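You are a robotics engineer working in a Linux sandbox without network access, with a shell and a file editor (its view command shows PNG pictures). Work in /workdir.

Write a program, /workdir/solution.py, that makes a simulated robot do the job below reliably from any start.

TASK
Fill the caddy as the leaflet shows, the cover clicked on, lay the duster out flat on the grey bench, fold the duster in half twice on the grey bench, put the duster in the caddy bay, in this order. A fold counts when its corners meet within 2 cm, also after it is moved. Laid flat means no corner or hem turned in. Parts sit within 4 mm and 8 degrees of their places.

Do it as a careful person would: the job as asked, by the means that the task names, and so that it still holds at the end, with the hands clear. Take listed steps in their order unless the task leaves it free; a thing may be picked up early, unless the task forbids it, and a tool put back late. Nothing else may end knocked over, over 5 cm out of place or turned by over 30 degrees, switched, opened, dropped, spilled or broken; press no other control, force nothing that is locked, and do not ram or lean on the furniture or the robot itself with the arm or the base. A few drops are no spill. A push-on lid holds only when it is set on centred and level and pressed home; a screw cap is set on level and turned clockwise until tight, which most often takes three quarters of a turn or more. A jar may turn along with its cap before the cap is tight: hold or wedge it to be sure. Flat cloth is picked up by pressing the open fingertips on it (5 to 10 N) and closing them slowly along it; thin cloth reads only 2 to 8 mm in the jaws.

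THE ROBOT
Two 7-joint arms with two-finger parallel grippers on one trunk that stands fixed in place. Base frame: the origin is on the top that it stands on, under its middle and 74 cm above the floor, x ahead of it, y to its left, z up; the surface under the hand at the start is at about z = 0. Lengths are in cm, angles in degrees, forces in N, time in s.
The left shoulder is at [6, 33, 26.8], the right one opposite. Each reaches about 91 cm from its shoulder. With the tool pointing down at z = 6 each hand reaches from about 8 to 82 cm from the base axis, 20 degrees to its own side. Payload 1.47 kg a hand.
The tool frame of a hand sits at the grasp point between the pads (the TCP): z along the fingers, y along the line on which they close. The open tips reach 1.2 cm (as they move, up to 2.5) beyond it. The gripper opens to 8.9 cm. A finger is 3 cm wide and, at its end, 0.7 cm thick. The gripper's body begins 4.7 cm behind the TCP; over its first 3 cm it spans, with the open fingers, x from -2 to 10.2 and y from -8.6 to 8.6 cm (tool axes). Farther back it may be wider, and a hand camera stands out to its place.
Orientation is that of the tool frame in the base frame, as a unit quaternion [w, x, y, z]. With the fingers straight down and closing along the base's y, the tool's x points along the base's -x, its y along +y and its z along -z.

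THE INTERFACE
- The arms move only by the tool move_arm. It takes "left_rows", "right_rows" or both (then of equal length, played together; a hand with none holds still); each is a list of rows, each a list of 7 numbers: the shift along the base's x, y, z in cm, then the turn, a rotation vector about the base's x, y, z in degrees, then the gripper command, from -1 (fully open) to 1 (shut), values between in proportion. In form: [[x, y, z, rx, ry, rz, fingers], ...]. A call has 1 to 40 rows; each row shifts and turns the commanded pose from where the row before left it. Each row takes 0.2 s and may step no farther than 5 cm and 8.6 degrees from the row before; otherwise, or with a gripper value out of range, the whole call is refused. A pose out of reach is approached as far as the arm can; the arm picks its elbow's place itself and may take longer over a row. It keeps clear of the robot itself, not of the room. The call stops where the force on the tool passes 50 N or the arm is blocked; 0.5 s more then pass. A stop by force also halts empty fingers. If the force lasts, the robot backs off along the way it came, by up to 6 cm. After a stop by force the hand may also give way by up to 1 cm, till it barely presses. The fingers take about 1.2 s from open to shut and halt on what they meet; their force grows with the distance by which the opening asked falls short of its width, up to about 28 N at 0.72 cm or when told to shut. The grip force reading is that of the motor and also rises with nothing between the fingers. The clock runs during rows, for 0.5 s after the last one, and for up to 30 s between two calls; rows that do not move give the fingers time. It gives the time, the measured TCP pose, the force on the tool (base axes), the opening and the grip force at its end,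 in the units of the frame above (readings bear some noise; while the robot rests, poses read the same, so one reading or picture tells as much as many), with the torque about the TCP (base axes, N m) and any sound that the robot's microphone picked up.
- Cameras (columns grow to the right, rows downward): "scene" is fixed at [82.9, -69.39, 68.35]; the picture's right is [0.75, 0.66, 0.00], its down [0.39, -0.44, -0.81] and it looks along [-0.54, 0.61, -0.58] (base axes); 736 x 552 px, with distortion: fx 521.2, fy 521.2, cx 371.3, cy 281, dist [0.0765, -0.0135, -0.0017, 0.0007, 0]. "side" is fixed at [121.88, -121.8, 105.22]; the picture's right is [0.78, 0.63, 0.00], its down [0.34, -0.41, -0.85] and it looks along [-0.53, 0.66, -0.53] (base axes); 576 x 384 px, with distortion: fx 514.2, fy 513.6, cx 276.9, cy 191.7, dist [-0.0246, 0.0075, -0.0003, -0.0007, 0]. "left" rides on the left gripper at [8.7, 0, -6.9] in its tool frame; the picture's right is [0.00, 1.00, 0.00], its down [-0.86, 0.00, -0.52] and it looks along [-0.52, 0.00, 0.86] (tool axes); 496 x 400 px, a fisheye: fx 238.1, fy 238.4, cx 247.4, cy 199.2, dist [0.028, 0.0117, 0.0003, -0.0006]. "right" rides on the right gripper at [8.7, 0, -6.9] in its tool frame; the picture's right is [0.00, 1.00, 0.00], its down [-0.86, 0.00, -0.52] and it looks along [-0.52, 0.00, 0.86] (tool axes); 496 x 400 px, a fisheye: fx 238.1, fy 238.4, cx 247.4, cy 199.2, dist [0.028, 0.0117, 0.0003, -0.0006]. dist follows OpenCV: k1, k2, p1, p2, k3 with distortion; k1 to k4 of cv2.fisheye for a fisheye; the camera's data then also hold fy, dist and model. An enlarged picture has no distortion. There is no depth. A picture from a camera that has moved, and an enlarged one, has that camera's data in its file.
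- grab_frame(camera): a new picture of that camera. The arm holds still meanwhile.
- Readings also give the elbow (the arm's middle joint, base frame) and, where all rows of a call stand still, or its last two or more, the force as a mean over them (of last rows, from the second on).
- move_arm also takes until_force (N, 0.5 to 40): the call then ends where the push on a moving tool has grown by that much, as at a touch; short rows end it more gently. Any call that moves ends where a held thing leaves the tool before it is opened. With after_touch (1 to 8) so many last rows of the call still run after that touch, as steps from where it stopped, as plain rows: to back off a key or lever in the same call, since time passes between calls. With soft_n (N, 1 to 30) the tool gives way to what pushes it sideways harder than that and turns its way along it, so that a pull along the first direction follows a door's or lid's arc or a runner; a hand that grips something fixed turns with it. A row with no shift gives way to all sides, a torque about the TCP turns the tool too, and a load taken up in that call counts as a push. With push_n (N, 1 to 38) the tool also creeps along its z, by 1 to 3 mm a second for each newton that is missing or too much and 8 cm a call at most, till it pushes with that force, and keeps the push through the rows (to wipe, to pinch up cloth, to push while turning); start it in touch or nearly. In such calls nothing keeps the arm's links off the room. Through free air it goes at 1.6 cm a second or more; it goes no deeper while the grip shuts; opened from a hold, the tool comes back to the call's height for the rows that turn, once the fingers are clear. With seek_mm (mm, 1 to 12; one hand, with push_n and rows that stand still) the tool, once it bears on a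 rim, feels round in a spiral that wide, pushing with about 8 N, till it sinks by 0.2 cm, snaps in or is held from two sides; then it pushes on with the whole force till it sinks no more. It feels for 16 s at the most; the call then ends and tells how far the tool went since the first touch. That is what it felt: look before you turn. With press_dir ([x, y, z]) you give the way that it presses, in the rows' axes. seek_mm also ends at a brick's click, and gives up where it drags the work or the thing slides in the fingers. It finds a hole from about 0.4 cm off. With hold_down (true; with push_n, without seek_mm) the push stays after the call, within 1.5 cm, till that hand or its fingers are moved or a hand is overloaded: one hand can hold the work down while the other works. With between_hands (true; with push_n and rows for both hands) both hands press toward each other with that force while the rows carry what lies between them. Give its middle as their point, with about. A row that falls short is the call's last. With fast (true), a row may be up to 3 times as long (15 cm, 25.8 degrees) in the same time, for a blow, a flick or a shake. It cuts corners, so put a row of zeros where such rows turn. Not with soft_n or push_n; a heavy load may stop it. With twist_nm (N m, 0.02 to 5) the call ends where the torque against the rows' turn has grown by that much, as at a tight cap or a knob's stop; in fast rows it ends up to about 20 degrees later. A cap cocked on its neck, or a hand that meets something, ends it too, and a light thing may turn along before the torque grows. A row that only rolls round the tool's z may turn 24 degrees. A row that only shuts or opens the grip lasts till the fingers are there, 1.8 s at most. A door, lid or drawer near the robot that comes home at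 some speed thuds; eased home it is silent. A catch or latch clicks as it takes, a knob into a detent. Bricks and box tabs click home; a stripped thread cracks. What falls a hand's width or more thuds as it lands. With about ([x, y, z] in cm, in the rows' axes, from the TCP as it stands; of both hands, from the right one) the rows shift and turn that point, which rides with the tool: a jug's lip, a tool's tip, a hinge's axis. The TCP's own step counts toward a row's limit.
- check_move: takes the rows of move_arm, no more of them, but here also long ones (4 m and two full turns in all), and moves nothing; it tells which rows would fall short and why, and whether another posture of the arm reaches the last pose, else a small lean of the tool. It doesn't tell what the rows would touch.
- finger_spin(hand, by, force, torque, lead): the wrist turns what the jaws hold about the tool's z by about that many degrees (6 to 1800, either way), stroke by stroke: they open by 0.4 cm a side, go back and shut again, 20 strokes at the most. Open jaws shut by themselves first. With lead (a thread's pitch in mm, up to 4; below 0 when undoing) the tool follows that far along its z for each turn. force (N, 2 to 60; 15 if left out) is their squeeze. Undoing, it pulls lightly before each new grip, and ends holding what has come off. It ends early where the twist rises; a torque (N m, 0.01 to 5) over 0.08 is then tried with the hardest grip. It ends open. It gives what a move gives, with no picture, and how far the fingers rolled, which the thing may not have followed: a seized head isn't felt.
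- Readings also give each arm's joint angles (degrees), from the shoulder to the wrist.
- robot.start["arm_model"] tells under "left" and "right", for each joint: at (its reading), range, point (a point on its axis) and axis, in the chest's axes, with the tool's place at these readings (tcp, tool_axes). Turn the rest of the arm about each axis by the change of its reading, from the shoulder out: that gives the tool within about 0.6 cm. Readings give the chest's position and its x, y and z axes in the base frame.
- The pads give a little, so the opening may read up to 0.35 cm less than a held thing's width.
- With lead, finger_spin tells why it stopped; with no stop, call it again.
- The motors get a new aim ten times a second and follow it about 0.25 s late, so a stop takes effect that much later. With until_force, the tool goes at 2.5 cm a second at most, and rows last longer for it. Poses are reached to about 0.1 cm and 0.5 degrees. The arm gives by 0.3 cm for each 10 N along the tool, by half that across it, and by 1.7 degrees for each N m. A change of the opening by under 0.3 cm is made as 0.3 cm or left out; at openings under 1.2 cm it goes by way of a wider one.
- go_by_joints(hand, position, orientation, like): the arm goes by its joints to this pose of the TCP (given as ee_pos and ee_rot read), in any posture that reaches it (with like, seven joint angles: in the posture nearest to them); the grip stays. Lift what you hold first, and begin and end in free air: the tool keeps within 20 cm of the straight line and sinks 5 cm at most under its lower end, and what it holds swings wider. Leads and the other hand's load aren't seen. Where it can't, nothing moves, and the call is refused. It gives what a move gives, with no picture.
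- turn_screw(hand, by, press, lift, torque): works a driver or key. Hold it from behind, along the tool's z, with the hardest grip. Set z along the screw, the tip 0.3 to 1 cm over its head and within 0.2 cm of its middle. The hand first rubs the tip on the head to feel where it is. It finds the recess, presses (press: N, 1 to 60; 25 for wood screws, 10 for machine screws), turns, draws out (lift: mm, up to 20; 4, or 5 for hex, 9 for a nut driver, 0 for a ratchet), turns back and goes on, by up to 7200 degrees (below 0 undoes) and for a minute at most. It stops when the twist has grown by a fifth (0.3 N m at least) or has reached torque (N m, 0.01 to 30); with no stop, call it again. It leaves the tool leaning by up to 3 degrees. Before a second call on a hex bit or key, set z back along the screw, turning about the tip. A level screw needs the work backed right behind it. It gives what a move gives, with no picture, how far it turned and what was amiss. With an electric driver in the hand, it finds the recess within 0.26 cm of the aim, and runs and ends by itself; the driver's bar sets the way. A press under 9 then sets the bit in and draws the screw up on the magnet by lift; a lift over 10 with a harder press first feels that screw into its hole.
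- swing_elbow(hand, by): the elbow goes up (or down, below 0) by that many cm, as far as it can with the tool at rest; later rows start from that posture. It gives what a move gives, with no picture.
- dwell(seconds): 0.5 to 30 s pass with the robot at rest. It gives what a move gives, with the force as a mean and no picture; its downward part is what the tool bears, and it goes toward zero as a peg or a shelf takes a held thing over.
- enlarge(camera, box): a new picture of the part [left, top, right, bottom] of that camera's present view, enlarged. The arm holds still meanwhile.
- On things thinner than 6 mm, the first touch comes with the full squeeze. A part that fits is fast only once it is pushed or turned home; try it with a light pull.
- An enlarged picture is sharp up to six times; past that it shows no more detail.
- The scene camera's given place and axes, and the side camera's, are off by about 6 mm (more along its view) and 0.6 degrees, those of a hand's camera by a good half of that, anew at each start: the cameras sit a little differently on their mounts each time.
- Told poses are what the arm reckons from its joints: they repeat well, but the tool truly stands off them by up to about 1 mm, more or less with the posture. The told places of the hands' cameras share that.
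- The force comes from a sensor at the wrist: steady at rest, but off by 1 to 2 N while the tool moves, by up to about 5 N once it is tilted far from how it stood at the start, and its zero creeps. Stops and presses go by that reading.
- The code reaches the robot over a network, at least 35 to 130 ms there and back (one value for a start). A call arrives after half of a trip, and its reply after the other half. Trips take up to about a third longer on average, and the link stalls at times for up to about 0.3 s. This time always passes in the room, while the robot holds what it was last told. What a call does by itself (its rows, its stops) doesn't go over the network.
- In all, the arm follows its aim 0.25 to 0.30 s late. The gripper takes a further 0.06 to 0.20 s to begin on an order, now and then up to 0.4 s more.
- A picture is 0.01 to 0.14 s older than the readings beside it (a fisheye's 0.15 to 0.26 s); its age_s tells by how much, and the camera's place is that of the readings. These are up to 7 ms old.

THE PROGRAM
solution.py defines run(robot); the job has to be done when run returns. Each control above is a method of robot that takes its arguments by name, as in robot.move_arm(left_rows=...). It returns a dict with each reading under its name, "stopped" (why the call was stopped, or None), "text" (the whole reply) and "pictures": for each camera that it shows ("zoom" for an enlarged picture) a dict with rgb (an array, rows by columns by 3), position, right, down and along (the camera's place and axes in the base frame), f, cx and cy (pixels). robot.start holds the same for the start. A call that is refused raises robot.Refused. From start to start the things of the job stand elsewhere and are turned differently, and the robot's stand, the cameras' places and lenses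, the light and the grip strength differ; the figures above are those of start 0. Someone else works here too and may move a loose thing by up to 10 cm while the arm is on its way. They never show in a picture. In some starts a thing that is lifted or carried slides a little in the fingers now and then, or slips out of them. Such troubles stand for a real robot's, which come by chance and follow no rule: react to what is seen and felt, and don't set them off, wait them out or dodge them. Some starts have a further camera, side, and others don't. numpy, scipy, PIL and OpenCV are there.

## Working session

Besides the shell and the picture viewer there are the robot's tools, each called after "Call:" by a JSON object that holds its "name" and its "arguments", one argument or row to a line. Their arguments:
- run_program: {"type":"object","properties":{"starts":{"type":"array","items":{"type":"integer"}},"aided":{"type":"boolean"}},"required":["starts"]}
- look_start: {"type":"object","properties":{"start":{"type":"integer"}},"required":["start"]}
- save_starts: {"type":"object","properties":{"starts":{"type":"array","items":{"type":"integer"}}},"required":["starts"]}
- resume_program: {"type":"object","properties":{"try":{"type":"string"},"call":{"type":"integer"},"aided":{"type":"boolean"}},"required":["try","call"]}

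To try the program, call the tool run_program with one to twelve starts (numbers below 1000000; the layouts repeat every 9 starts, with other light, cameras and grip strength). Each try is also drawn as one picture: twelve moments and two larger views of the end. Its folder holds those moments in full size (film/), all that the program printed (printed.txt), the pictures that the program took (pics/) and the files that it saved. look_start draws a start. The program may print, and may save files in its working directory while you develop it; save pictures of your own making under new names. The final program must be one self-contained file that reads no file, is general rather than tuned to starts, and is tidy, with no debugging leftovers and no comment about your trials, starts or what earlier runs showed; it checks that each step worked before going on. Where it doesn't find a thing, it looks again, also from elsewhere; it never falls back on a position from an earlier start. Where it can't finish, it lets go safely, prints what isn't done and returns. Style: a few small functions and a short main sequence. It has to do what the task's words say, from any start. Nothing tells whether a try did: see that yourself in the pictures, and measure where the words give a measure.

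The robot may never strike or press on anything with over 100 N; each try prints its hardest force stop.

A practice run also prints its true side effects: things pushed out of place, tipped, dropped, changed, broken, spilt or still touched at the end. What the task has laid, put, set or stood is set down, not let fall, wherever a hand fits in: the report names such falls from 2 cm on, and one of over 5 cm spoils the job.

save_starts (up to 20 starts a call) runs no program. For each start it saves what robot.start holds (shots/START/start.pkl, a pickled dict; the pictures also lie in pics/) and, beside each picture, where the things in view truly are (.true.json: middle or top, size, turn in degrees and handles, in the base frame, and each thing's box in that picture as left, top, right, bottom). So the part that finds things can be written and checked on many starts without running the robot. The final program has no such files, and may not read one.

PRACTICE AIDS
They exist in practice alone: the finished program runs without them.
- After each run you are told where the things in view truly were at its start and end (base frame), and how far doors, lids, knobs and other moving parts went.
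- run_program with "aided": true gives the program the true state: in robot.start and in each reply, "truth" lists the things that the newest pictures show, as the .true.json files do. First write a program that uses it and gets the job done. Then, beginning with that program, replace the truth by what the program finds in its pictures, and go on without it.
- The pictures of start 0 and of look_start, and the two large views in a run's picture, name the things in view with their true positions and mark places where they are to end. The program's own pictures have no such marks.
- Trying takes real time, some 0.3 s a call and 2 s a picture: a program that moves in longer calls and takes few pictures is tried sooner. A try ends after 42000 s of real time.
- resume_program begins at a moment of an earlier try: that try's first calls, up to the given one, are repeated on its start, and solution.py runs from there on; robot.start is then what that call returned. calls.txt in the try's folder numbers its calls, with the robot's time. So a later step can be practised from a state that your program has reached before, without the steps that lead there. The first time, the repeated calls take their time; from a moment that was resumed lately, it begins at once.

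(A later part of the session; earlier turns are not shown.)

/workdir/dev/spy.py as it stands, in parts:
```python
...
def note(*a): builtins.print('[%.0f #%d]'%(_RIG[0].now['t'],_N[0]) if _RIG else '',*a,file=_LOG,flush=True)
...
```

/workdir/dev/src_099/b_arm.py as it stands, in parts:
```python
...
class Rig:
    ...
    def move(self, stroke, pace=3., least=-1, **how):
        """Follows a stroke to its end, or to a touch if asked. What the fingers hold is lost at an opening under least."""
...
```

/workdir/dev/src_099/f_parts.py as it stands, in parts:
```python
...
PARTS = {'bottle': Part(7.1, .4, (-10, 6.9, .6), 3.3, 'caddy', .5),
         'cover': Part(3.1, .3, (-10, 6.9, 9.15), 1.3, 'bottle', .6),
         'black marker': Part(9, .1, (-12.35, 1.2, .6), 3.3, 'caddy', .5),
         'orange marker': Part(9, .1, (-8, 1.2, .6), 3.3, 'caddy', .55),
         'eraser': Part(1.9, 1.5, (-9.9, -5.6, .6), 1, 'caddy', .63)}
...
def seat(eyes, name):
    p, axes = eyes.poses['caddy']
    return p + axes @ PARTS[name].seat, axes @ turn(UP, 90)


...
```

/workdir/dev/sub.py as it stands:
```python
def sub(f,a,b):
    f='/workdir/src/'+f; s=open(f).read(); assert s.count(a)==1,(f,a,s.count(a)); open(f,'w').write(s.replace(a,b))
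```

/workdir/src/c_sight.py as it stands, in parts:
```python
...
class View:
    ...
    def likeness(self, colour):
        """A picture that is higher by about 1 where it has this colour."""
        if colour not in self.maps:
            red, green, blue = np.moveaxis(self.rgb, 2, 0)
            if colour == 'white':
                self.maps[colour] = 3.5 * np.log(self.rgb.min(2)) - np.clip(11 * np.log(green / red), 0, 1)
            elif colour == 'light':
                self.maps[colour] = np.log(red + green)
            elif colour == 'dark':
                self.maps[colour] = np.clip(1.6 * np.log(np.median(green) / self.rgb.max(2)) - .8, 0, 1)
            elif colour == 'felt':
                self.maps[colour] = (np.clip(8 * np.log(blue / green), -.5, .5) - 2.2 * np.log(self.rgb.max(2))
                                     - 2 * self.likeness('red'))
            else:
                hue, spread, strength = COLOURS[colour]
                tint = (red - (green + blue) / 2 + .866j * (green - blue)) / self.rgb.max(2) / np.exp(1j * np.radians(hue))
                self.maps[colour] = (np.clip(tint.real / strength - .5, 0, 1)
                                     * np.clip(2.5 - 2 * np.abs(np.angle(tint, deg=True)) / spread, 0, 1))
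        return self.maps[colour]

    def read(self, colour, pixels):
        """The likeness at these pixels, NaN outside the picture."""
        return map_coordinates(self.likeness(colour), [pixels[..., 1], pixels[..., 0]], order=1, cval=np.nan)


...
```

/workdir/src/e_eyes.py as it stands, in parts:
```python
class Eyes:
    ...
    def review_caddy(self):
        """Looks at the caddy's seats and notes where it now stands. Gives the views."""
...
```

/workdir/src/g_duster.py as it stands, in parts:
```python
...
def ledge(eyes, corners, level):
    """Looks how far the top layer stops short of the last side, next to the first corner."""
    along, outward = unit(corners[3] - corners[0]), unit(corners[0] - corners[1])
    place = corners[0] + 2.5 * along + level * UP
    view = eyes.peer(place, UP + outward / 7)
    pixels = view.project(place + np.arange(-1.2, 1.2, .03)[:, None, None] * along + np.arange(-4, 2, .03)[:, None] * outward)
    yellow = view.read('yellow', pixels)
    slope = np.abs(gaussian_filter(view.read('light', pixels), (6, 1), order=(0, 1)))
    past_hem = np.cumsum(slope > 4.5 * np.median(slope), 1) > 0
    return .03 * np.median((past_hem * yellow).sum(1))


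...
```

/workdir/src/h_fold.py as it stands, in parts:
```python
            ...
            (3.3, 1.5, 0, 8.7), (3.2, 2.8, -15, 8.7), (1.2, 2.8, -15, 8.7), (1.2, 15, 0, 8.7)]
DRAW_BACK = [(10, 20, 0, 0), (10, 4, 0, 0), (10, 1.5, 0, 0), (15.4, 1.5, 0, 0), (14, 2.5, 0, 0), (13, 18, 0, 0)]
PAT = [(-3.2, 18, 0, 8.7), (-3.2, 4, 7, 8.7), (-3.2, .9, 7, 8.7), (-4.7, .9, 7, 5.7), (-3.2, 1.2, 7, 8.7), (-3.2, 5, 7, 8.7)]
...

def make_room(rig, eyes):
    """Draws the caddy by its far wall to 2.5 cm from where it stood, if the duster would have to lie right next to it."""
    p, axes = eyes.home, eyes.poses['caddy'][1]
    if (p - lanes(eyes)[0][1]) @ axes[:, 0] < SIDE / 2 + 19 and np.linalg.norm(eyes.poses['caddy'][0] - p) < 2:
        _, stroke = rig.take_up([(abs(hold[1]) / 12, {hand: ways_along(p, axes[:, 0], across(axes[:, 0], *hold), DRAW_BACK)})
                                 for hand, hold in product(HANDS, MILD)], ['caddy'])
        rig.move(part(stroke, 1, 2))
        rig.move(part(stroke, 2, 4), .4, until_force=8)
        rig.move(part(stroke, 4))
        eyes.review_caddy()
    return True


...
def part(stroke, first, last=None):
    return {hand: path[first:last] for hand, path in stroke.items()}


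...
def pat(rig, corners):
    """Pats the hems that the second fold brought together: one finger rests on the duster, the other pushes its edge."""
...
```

```bash
cd /workdir && cat dev/sub.py && python3 - <<'E'
exec(open('dev/sub.py').read())
sub('h_fold.py',"(15.4, 1.5, 0, 0), (14, 2.5, 0, 0), (13, 18, 0, 0)]","(14.7, 1.5, 0, 0), (13.3, 2.5, 0, 0), (12.5, 18, 0, 0)]")
sub('h_fold.py','''def make_room(rig, eyes):''','''def review_load(eyes):
    """Notes where the filled caddy and its parts now stand."""
    eyes.review_caddy()
    for name in PARTS:
        eyes.note(name, seat(eyes, name))


def make_room(rig, eyes):''')
sub('h_fold.py','''        rig.move(part(stroke, 4))
        eyes.review_caddy()
''','''        rig.move(part(stroke, 4))
        review_load(eyes)
''')
sub('h_fold.py','''        eyes.review_caddy()
        pat(rig''','''        review_load(eyes)
        pat(rig''')
sub('c_sight.py',"np.log(red + green)","np.log(green + blue)")
sub('g_duster.py',"np.arange(-4, 2, .03)","np.arange(-3.3, 2, .03)")
E
grep -n "review_" src/*.py; ./build.sh dev/spy.py dev/cspy.py; cat dev/fz.py | head -50
```

```text
def sub(f,a,b):
    f='/workdir/src/'+f; s=open(f).read(); assert s.count(a)==1,(f,a,s.count(a)); open(f,'w').write(s.replace(a,b))
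src/e_eyes.py:89:    def review_caddy(self):
src/f_parts.py:199:    views = eyes.review_caddy()
src/h_fold.py:38:def review_load(eyes):
src/h_fold.py:40:    eyes.review_caddy()
src/h_fold.py:54:        review_load(eyes)
src/h_fold.py:377:        review_load(eyes)
exec(open('/workdir/dev/mock.py').read())
PO=pickle.load(open('/workdir/dev/poses.pkl','rb'))
class E: pass
for s in eval(sys.argv[1]):
 for slide in (0,3):
  rig=Rig(Mock(pickle.load(open('/workdir/shots/%d/start.pkl'%(s%9),'rb')))); eyes=E(); eyes.rig=rig; eyes.poses={}
  X=PO[s]['caddy'][1][:,0]
  for n,(p,a) in PO[s].items(): Eyes.note(eyes,n,(p+slide*X*(n!='board'),a))
  L=lanes(eyes); c,pl,aw=L[0]; p,axes=eyes.poses['caddy']
  flat=pl+np.array([(1,-1,0),(1,1,0),(-1,1,0),(-1,-1,0)])*SIDE/2@turn(UP,bearing(aw)).T
  print(s%9,'slide',slide,'lane %.2f'%c,pl[:2],'%.0f'%bearing(aw),'room %.1f mid %.1f'%(((p-flat)@X).min()-14,(p-pl)@X-SIDE/2),best(rig,[(abs(hold[1]) / 12, {hand: ways_along(p, axes[:, 0], across(axes[:, 0], *hold), DRAW_BACK)}) for hand, hold in product(HANDS, MILD)],['caddy'])[1])
  o=rig.choose(first_folds(rig,L,flat)); way=o[2]; sp=np.mean([o[1][h][-4][0]+2.4*o[1][h][-4][1][:,2] for h in HANDS],0)*(1,1,0)
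  strip=sp+np.array([(-15,15,0),(-15,-15,0),(0,-15,0),(0,15,0)])@turn(UP,bearing(-way)).T
  for order in ORDERS:
    c=strip[order]; f=rig.choose(second_folds(c)); q=np.array([c[0],(c[0]+c[1])/2,(c[2]+c[3])/2,c[3]])
    sh=list(shelvings(rig,eyes,q)); g=rig.choose(sh) or rig.choose(sh,['caddy'])
    out=unit(q[0]-q[1]); pt=rig.choose([(0,{hand:ways_along(q[0]-1.3*facing(q),out,across(out,*hold),PAT)}) for hand,hold in product(HANDS,MILD)])
    r=''
    if g:
      h,=g[1]; R=g[2][h][0][1]@g[1][h][0][1].T; q2=at_height(p+axes@BAY,0)+(q-q.mean(0))@R.T; n=rig.choose(nudges(eyes,q2),['caddy'])
      r='carry %s %.1f hems %.0f loose %s nudge %s'%(h,g[0],bearing(R@way@axes),((q2[0]-p)@axes-BAY)[:2].round(),n and '%.1f'%rig.margins([n[1]],['caddy'])[0])
    print('    F1 %.1f hems %.0f'%(o[0],bearing(way)),'F2',f and '%.1f %s %.1f'%(f[0],*f[1],rig.margins([f[1]])[0]),'pat',bool(pt),r,flush=True)
```

```bash
cd /workdir && (timeout 560 python3 dev/fz.py '216,217,218' > /tmp/f1.txt 2>&1 & timeout 560 python3 dev/fz.py '219,220,221' > /tmp/f2.txt 2>&1 & timeout 560 python3 dev/fz.py '222,223,224' > /tmp/f3.txt 2>&1 ; wait; cat /tmp/f?.txt); cat dev/spy.py dev/cspy.py
```

```text
0 slide 0 lane 1.47 [36.  0.] -1 room 6.1 mid 20.1 l c0.0 r3.2
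    F1 4.7 hems -174 F2 1.0 left 1.2 pat True carry left 0.4 hems 90 loose [8. 8.] nudge 2.3
    F1 4.7 hems -174 F2 1.0 right 2.9 pat True carry left 1.6 hems 180 loose [-7. -7.] nudge 2.8
0 slide 3 lane 1.34 [35.  1.] 6 room 6.3 mid 22.1 l c0.0 r3.9
    F1 4.4 hems -174 F2 1.0 left 2.9 pat True carry left 0.4 hems 90 loose [8. 8.] nudge 2.9
    F1 4.4 hems -174 F2 0.0 right 3.6 pat True carry left 1.7 hems 180 loose [-7. -7.] nudge 2.8
1 slide 0 lane 2.56 [33.  2.] 8 room 2.5 mid 18.3 l c0.0 r3.1
    F1 3.2 hems -180 F2 1.0 left 1.9 pat False carry left 0.3 hems 90 loose [7. 8.] nudge 2.2
    F1 3.2 hems -180 F2 0.5 right 2.8 pat True carry left 1.6 hems -180 loose [-8. -7.] nudge 2.9
1 slide 3 lane 2.08 [33.  2.] 8 room 5.5 mid 21.3 l c0.0 r3.8
    F1 2.9 hems -180 F2 0.5 left 2.2 pat True carry left 0.3 hems 90 loose [7. 8.] nudge 2.8
    F1 2.9 hems -180 F2 0.0 left 3.1 pat True carry left 1.7 hems -180 loose [-8. -7.] nudge 2.9
2 slide 0 lane 1.29 [33.  6.] -55 room 2.2 mid 18.0 l c0.0 r4.9
    F1 3.9 hems 125 F2 0.5 left 2.3 pat True carry left 1.2 hems -90 loose [-7. -7.] nudge 3.0
    F1 3.9 hems 125 F2 0.0 left 4.2 pat True carry left 1.0 hems -90 loose [ 8. -7.] nudge 3.5
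2 slide 3 lane 0.67 [35.  7.] -55 room 3.0 mid 18.8 l c0.0 r3.7
    F1 3.3 hems 125 F2 0.5 left 3.3 pat True carry left 1.2 hems -90 loose [-7. -7.] nudge 3.0
    F1 3.3 hems 125 F2 0.0 left 4.8 pat True carry left 1.0 hems -90 loose [ 8. -7.] nudge 3.5
3 slide 0 lane 2.68 [35.  7.] -46 room 0.7 mid 14.7 l c0.0 r5.6
    F1 6.8 hems 134 F2 1.0 left 0.6 pat False carry left 2.1 hems -90 loose [-8. -7.] nudge 2.5
    F1 6.8 hems 134 F2 0.0 left 0.6 pat True carry left 1.0 hems -90 loose [ 7. -7.] nudge 2.9
3 slide 3 lane 1.00 [35.  7.] -54 room 1.9 mid 17.7 l c0.0 r4.5
    F1 3.6 hems 126 F2 0.5 left 2.3 pat True carry left 1.2 hems -90 loose [-8. -7.] nudge 2.5
    F1 3.6 hems 126 F2 0.5 left 2.1 pat True carry left 1.0 hems -90 loose [ 7. -7.] nudge 2.9
4 slide 0 lane 1.84 [35.  0.] -1 room 6.0 mid 20.0 l c0.0 r3.1
    F1 2.8 hems 179 F2 0.5 left 2.5 pat True carry left 0.3 hems 90 loose [7. 7.] nudge 2.1
    F1 2.8 hems 179 F2 0.0 right 3.5 pat True carry left 1.7 hems 180 loose [-8. -8.] nudge 2.9
4 slide 3 lane 1.84 [35.  0.] -1 room 9.0 mid 23.0 l c0.0 r3.8
    F1 2.8 hems 179 F2 0.0 left 2.3 pat True carry left 0.4 hems 90 loose [7. 7.] nudge 2.8
    F1 2.8 hems 179 F2 0.0 right 4.7 pat True carry left 1.7 hems 180 loose [-8. -8.] nudge 2.9
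5 slide 0 lane 1.59 [36.  0.] 0 room 6.4 mid 20.4 l c0.0 r3.1
    F1 3.6 hems -180 F2 0.5 left 2.6 pat True carry left 0.3 hems 90 loose [7. 8.] nudge 2.1
    F1 3.6 hems -180 F2 0.0 right 3.8 pat True carry left 1.7 hems -180 loose [-8. -7.] nudge 2.8
5 slide 3 lane 1.59 [36.  0.] 0 room 9.4 mid 23.4 l c0.0 r3.7
    F1 3.6 hems -180 F2 0.0 left 2.5 pat True carry left 0.4 hems 90 loose [7. 8.] nudge 2.8
    F1 3.6 hems -180 F2 0.0 right 4.9 pat True carry left 1.7 hems -180 loose [-8. -7.] nudge 2.8
6 slide 0 lane 1.62 [36.  0.] 0 room 6.5 mid 20.5 l c0.0 r3.1
    F1 4.8 hems 173 F2 0.5 left 3.0 pat True carry left 0.4 hems 90 loose [7. 8.] nudge 2.2
    F1 4.8 hems 173 F2 0.0 left 2.0 pat True carry left 1.7 hems -180 loose [-8. -7.] nudge 3.0
6 slide 3 lane 1.62 [36.  0.] 0 room 9.5 mid 23.5 l c0.0 r3.8
    F1 4.8 hems 173 F2 0.0 left 2.5 pat True carry left 0.4 hems 90 loose [7. 8.] nudge 2.8
    F1 4.8 hems 173 F2 0.0 left 2.0 pat True carry left 1.7 hems -180 loose [-8. -7.] nudge 3.0
7 slide 0 lane 1.50 [36.  1.] -2 room 5.3 mid 19.3 l c0.0 r3.4
    F1 4.9 hems -174 F2 1.0 left 1.6 pat True carry left 0.4 hems 90 loose [7. 7.] nudge 2.5
    F1 4.9 hems -174 F2 0.5 right 2.0 pat True carry left 0.6 hems 180 loose [-8. -8.] nudge 3.2
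7 slide 3 lane 1.43 [36.  1.] -2 room 8.3 mid 22.3 l c0.0 r4.1
    F1 4.6 hems -174 F2 1.0 left 3.3 pat True carry left 0.4 hems 90 loose [7. 7.] nudge 3.1
    F1 4.6 hems -174 F2 0.0 right 3.9 pat True carry left 0.7 hems 180 loose [-8. -8.] nudge 3.2
8 slide 0 lane 3.44 [35. 10.] -0 room 6.1 mid 20.1 l c0.0 r4.9
    F1 5.8 hems 172 F2 0.5 left 3.4 pat True carry left 0.3 hems 90 loose [7. 8.] nudge 3.9
    F1 5.8 hems 172 F2 0.0 left 2.8 pat True carry left 1.7 hems -180 loose [-8. -7.] nudge 2.8
8 slide 3 lane 3.44 [35. 10.] -0 room 9.1 mid 23.1 l c0.0 r5.1
    F1 5.8 hems 172 F2 0.0 left 3.1 pat True carry left 0.4 hems 90 loose [7. 8.] nudge 4.1
    F1 5.8 hems 172 F2 0.0 left 2.8 pat True carry left 1.7 hems -180 loose [-8. -7.] nudge 2.9

# ---- dev spy
import builtins, pickle, time
np.set_printoptions(precision=2,suppress=True,linewidth=200)
_LOG=open('log.txt','w'); _RIG=[]; _VIEWS=[]
def note(*a): builtins.print('[%.0f #%d]'%(_RIG[0].now['t'],_N[0]) if _RIG else '',*a,file=_LOG,flush=True)
def print(*a): note('PRINT',*a); builtins.print(*a)
_N=[0]
def _wrap(owner,name,show):
    f=owner[name] if isinstance(owner,dict) else getattr(owner,name)
    def g(*a,**k):
        r=f(*a,**k); show(r,*a,**k); return r
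    if isinstance(owner,dict): owner[name]=g
    else: setattr(owner,name,g)
class _Robot:
    def __init__(s,r): s._r=r; s.start=r.start; s.Refused=r.Refused
    def __getattr__(s,n):
        def f(**k):
            _N[0]+=1
            try: x=getattr(s._r,n)(**k)
            except s.Refused as e: note('REFUSED',n,{a:np.round(b,1).tolist() if a!='hand' else b for a,b in k.items() if 'rows' not in a},str(e)[:100]); raise
            s.last=x
            ex=[l[:160] for l in x['text'].split('\n') if not l.startswith(('t:','left_','right_','chest','hardest','head pan','stops so','stopped','left joints','right joints'))] if n in('move_arm','go_by_joints') else []
            if n in('move_arm','go_by_joints') and (x['stopped'] or ex or len([a for a in k if 'rows' not in a]) and n=='move_arm'):
                note(' ',n,{a:b for a,b in k.items() if 'rows' not in a and n=='move_arm'},*[f"{h[0]} {np.array(x[h+'_ee_pos'])} F{np.array(x[h+'_force']).round(1)} w{x[h+'_grip_width']}" for h in HANDS if h+'_rows' in k or k.get('hand')==h],(x['stopped'] or '')[:60],*ex)
            return x
        return f
_wrap(Rig,'__init__',lambda r,s,*a:_RIG.append(s))
_IN=[0]
_find=find
def find(views,name,*a):
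    _IN[0]=1; r=_find(views,name,*a); _IN[0]=0
    note('find',name,r[0] and r[0][0],r[0] and 'yaw %.0f up %.2f'%(bearing(r[0][1][:,0]),r[0][1][2,2]),'%.2f'%r[1]); return r
_wrap(globals(),'fit',lambda r,views,pieces,pose,*a:_IN[0] or note('fit',len(views),[n for n in SHAPES if SHAPES[n] is pieces or SEATED[n] is pieces],r[0][0]-pose[0],'%.2f'%r[1]))
_wrap(Eyes,'shoot',lambda v,s,h,*a:_VIEWS.append(dict(n=_N[0],hand=h,pic=v.picture,fix=v.fix.copy(),truth=s.rig.robot.last.get('truth'),poses=dict(s.poses))))
_wrap(Rig,'choose',lambda r,s,*a,**k:r and len(next(iter(r[1].values())))>1 and note('chose %.2f'%r[0],list(r[1]),'room',s.margins([r[1]],*a[1:],**k)))
_run=run
def run(robot):
    t0=time.time()
    try: _run(_Robot(robot))
    finally:
        note('END real %.0f'%(time.time()-t0)); pickle.dump(_VIEWS,open('views.pkl','wb'))

# ---- dev cloth spy
_P={}
def _truth():
    for t in _RIG[0].robot.last.get('truth') or []:
        if t['name']=='duster': return t
def _rel(t):
    c=np.array(t['own_corners']); D=np.linalg.norm(c[:,None,:2]-c[:,:2],axis=2)
    return 'open %.2f top %.1f '%(t['lies_open'],t['top_z'])+str(c.round(1).tolist()).replace(' ','')+' d '+str(np.sort(D[np.triu_indices(4,1)]).round(1))
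def _saw(r,*a):
    t=_truth(); _VIEWS[-1]['outline']=r[0]
    note('SEE',t and _rel(t))
_wrap(globals(),'see_duster',_saw)
_wrap(globals(),'box_of',lambda r,*a:note('BOX',str(r[0][:,:2].round(1).tolist()).replace(' ',''),'stray %.1f'%r[1]))
for _n in ('spread','fold_once','fold_again','carry'): _wrap(globals(),_n,lambda r,*a,n=_n:note('DID',n))
def _who(p):
    t=_truth()
    if not t: return '?'
    d=np.linalg.norm(np.array(t['own_corners'])*(1,1,0)-p,axis=1); return 'c%d:%.1f'%(d.argmin(),d.min())
_wrap(globals(),'hem_ends',lambda G,rig,outline:note('TIPS',*['%.1f %s'%(s,_who(p)) for s,p,_ in tips_of(outline)]))
_wrap(globals(),'spreads',lambda o,rig,sq,tips:note('TRY',*[_who(t[1]) for t in tips],len(o)))
_EV=[]
def _ev(kind,**k): _EV.append(dict(kind=kind,n=_N[0],par={a:globals()[a] for a in _P.get('names',())},**k)); pickle.dump(_EV,open('events.pkl','wb'))
_pinch=pinch
def pinch(rig,stroke,layers):
    t=_truth()
    try: _pinch(rig,stroke,layers)
    finally: _ev('pinch',layers=layers,stroke=stroke,truth=t,w={h:rig.width(h) for h in stroke},pose={h:rig.pose(h) for h in stroke})
_wrap(globals(),'see_duster',lambda r,*a:_ev("see",outline=r[0],truth=_truth()))
_wrap(globals(),'creasing',lambda r,*a:note('CREASE %.3f'%r))
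for _n in ('fold_once','fold_again','carry'): _wrap(globals(),_n,lambda r,*a:_ev('lay',r=r,stroke=[e for e in _EV if e['kind']=='pinch'][-1]['stroke']))
def resume_from(path):
    def fill(rig,eyes):
        D=pickle.load(open(path,'rb'))
        for v in D: eyes.fix[v['hand']][:]=v['fix']
        for n,p in D[-1]['poses'].items(): eyes.note(n,p)
        return True
    globals()['fill_caddy']=fill
_SN=[]; _SC={}; _EYES=[]
_wrap(Eyes,'__init__',lambda r,s,*a:_EYES.append(s))
def _jpg(rgb,w=400): return cv2.imencode('.jpg',cv2.resize(rgb[...,::-1],(w,w*rgb.shape[0]//rgb.shape[1]),interpolation=cv2.INTER_AREA))[1]
def snap(rig,tag,hands,scene=True,span=16):
    T=[rig.pose(h)[0]+2.4*rig.pose(h)[1][:,2] for h in hands]
    for h,t in zip(hands,T):
        _SN.append((tag,_N[0],h,_jpg(_EYES[0].shoot(h,t-UP,span).picture['rgb']))); _VIEWS.pop()
    if scene:
        P=rig.robot.start['pictures'].get('scene') or rig.robot.grab_frame(camera='scene')['pictures']['scene']
        d=np.mean(T,0)-P['position']; z=d@P['along']; c=np.array([P['cx']+P['f']*(d@P['right'])/z,P['cy']+P['f']*(d@P['down'])/z]); r=P['f']*(6+16*len(hands))/2/z
        c=np.clip(c,r,np.array(P['rgb'].shape[1::-1])-1-r)
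        _SN.append((tag,_N[0],'scene',_jpg(rig.robot.enlarge(camera='scene',box=np.r_[c-r,c+r].astype(int).tolist())['pictures']['zoom']['rgb'],500)))
    t=_truth(); note('SNAP',tag,*[x.round(1) for x in T],t and str(np.round(t['own_corners'],1).tolist()).replace(' ',''))
    pickle.dump(_SN,open('snaps.pkl','wb'))
_wrap(globals(),'nudge',lambda r,*a:(note('DID nudge'),_ev('lay',r=np.eye(3),stroke={'left':0})))
_wrap(globals(),'pat',lambda r,*a:note('DID pat'))
def _led(r,eyes,c,level):
    t=_truth(); s=''
    if t:
        T=np.array(t['own_corners']); T=T[np.linalg.norm(T[:,:2]-c[0,:2],axis=1)<6]; T=T[np.argsort(T[:,2])]; s=(T-T[-1:])@unit(c[0]-c[1])
    note('LEDGE %.2f'%r,'true',s); _VIEWS[-1].update(ledge=(r,c,level))
_wrap(globals(),'ledge',_led)
_wrap(globals(),'fold_again',lambda r,rig,eyes,c:(note('ORDER',eyes.order),_EV[-1].update(order=eyes.order)))
```

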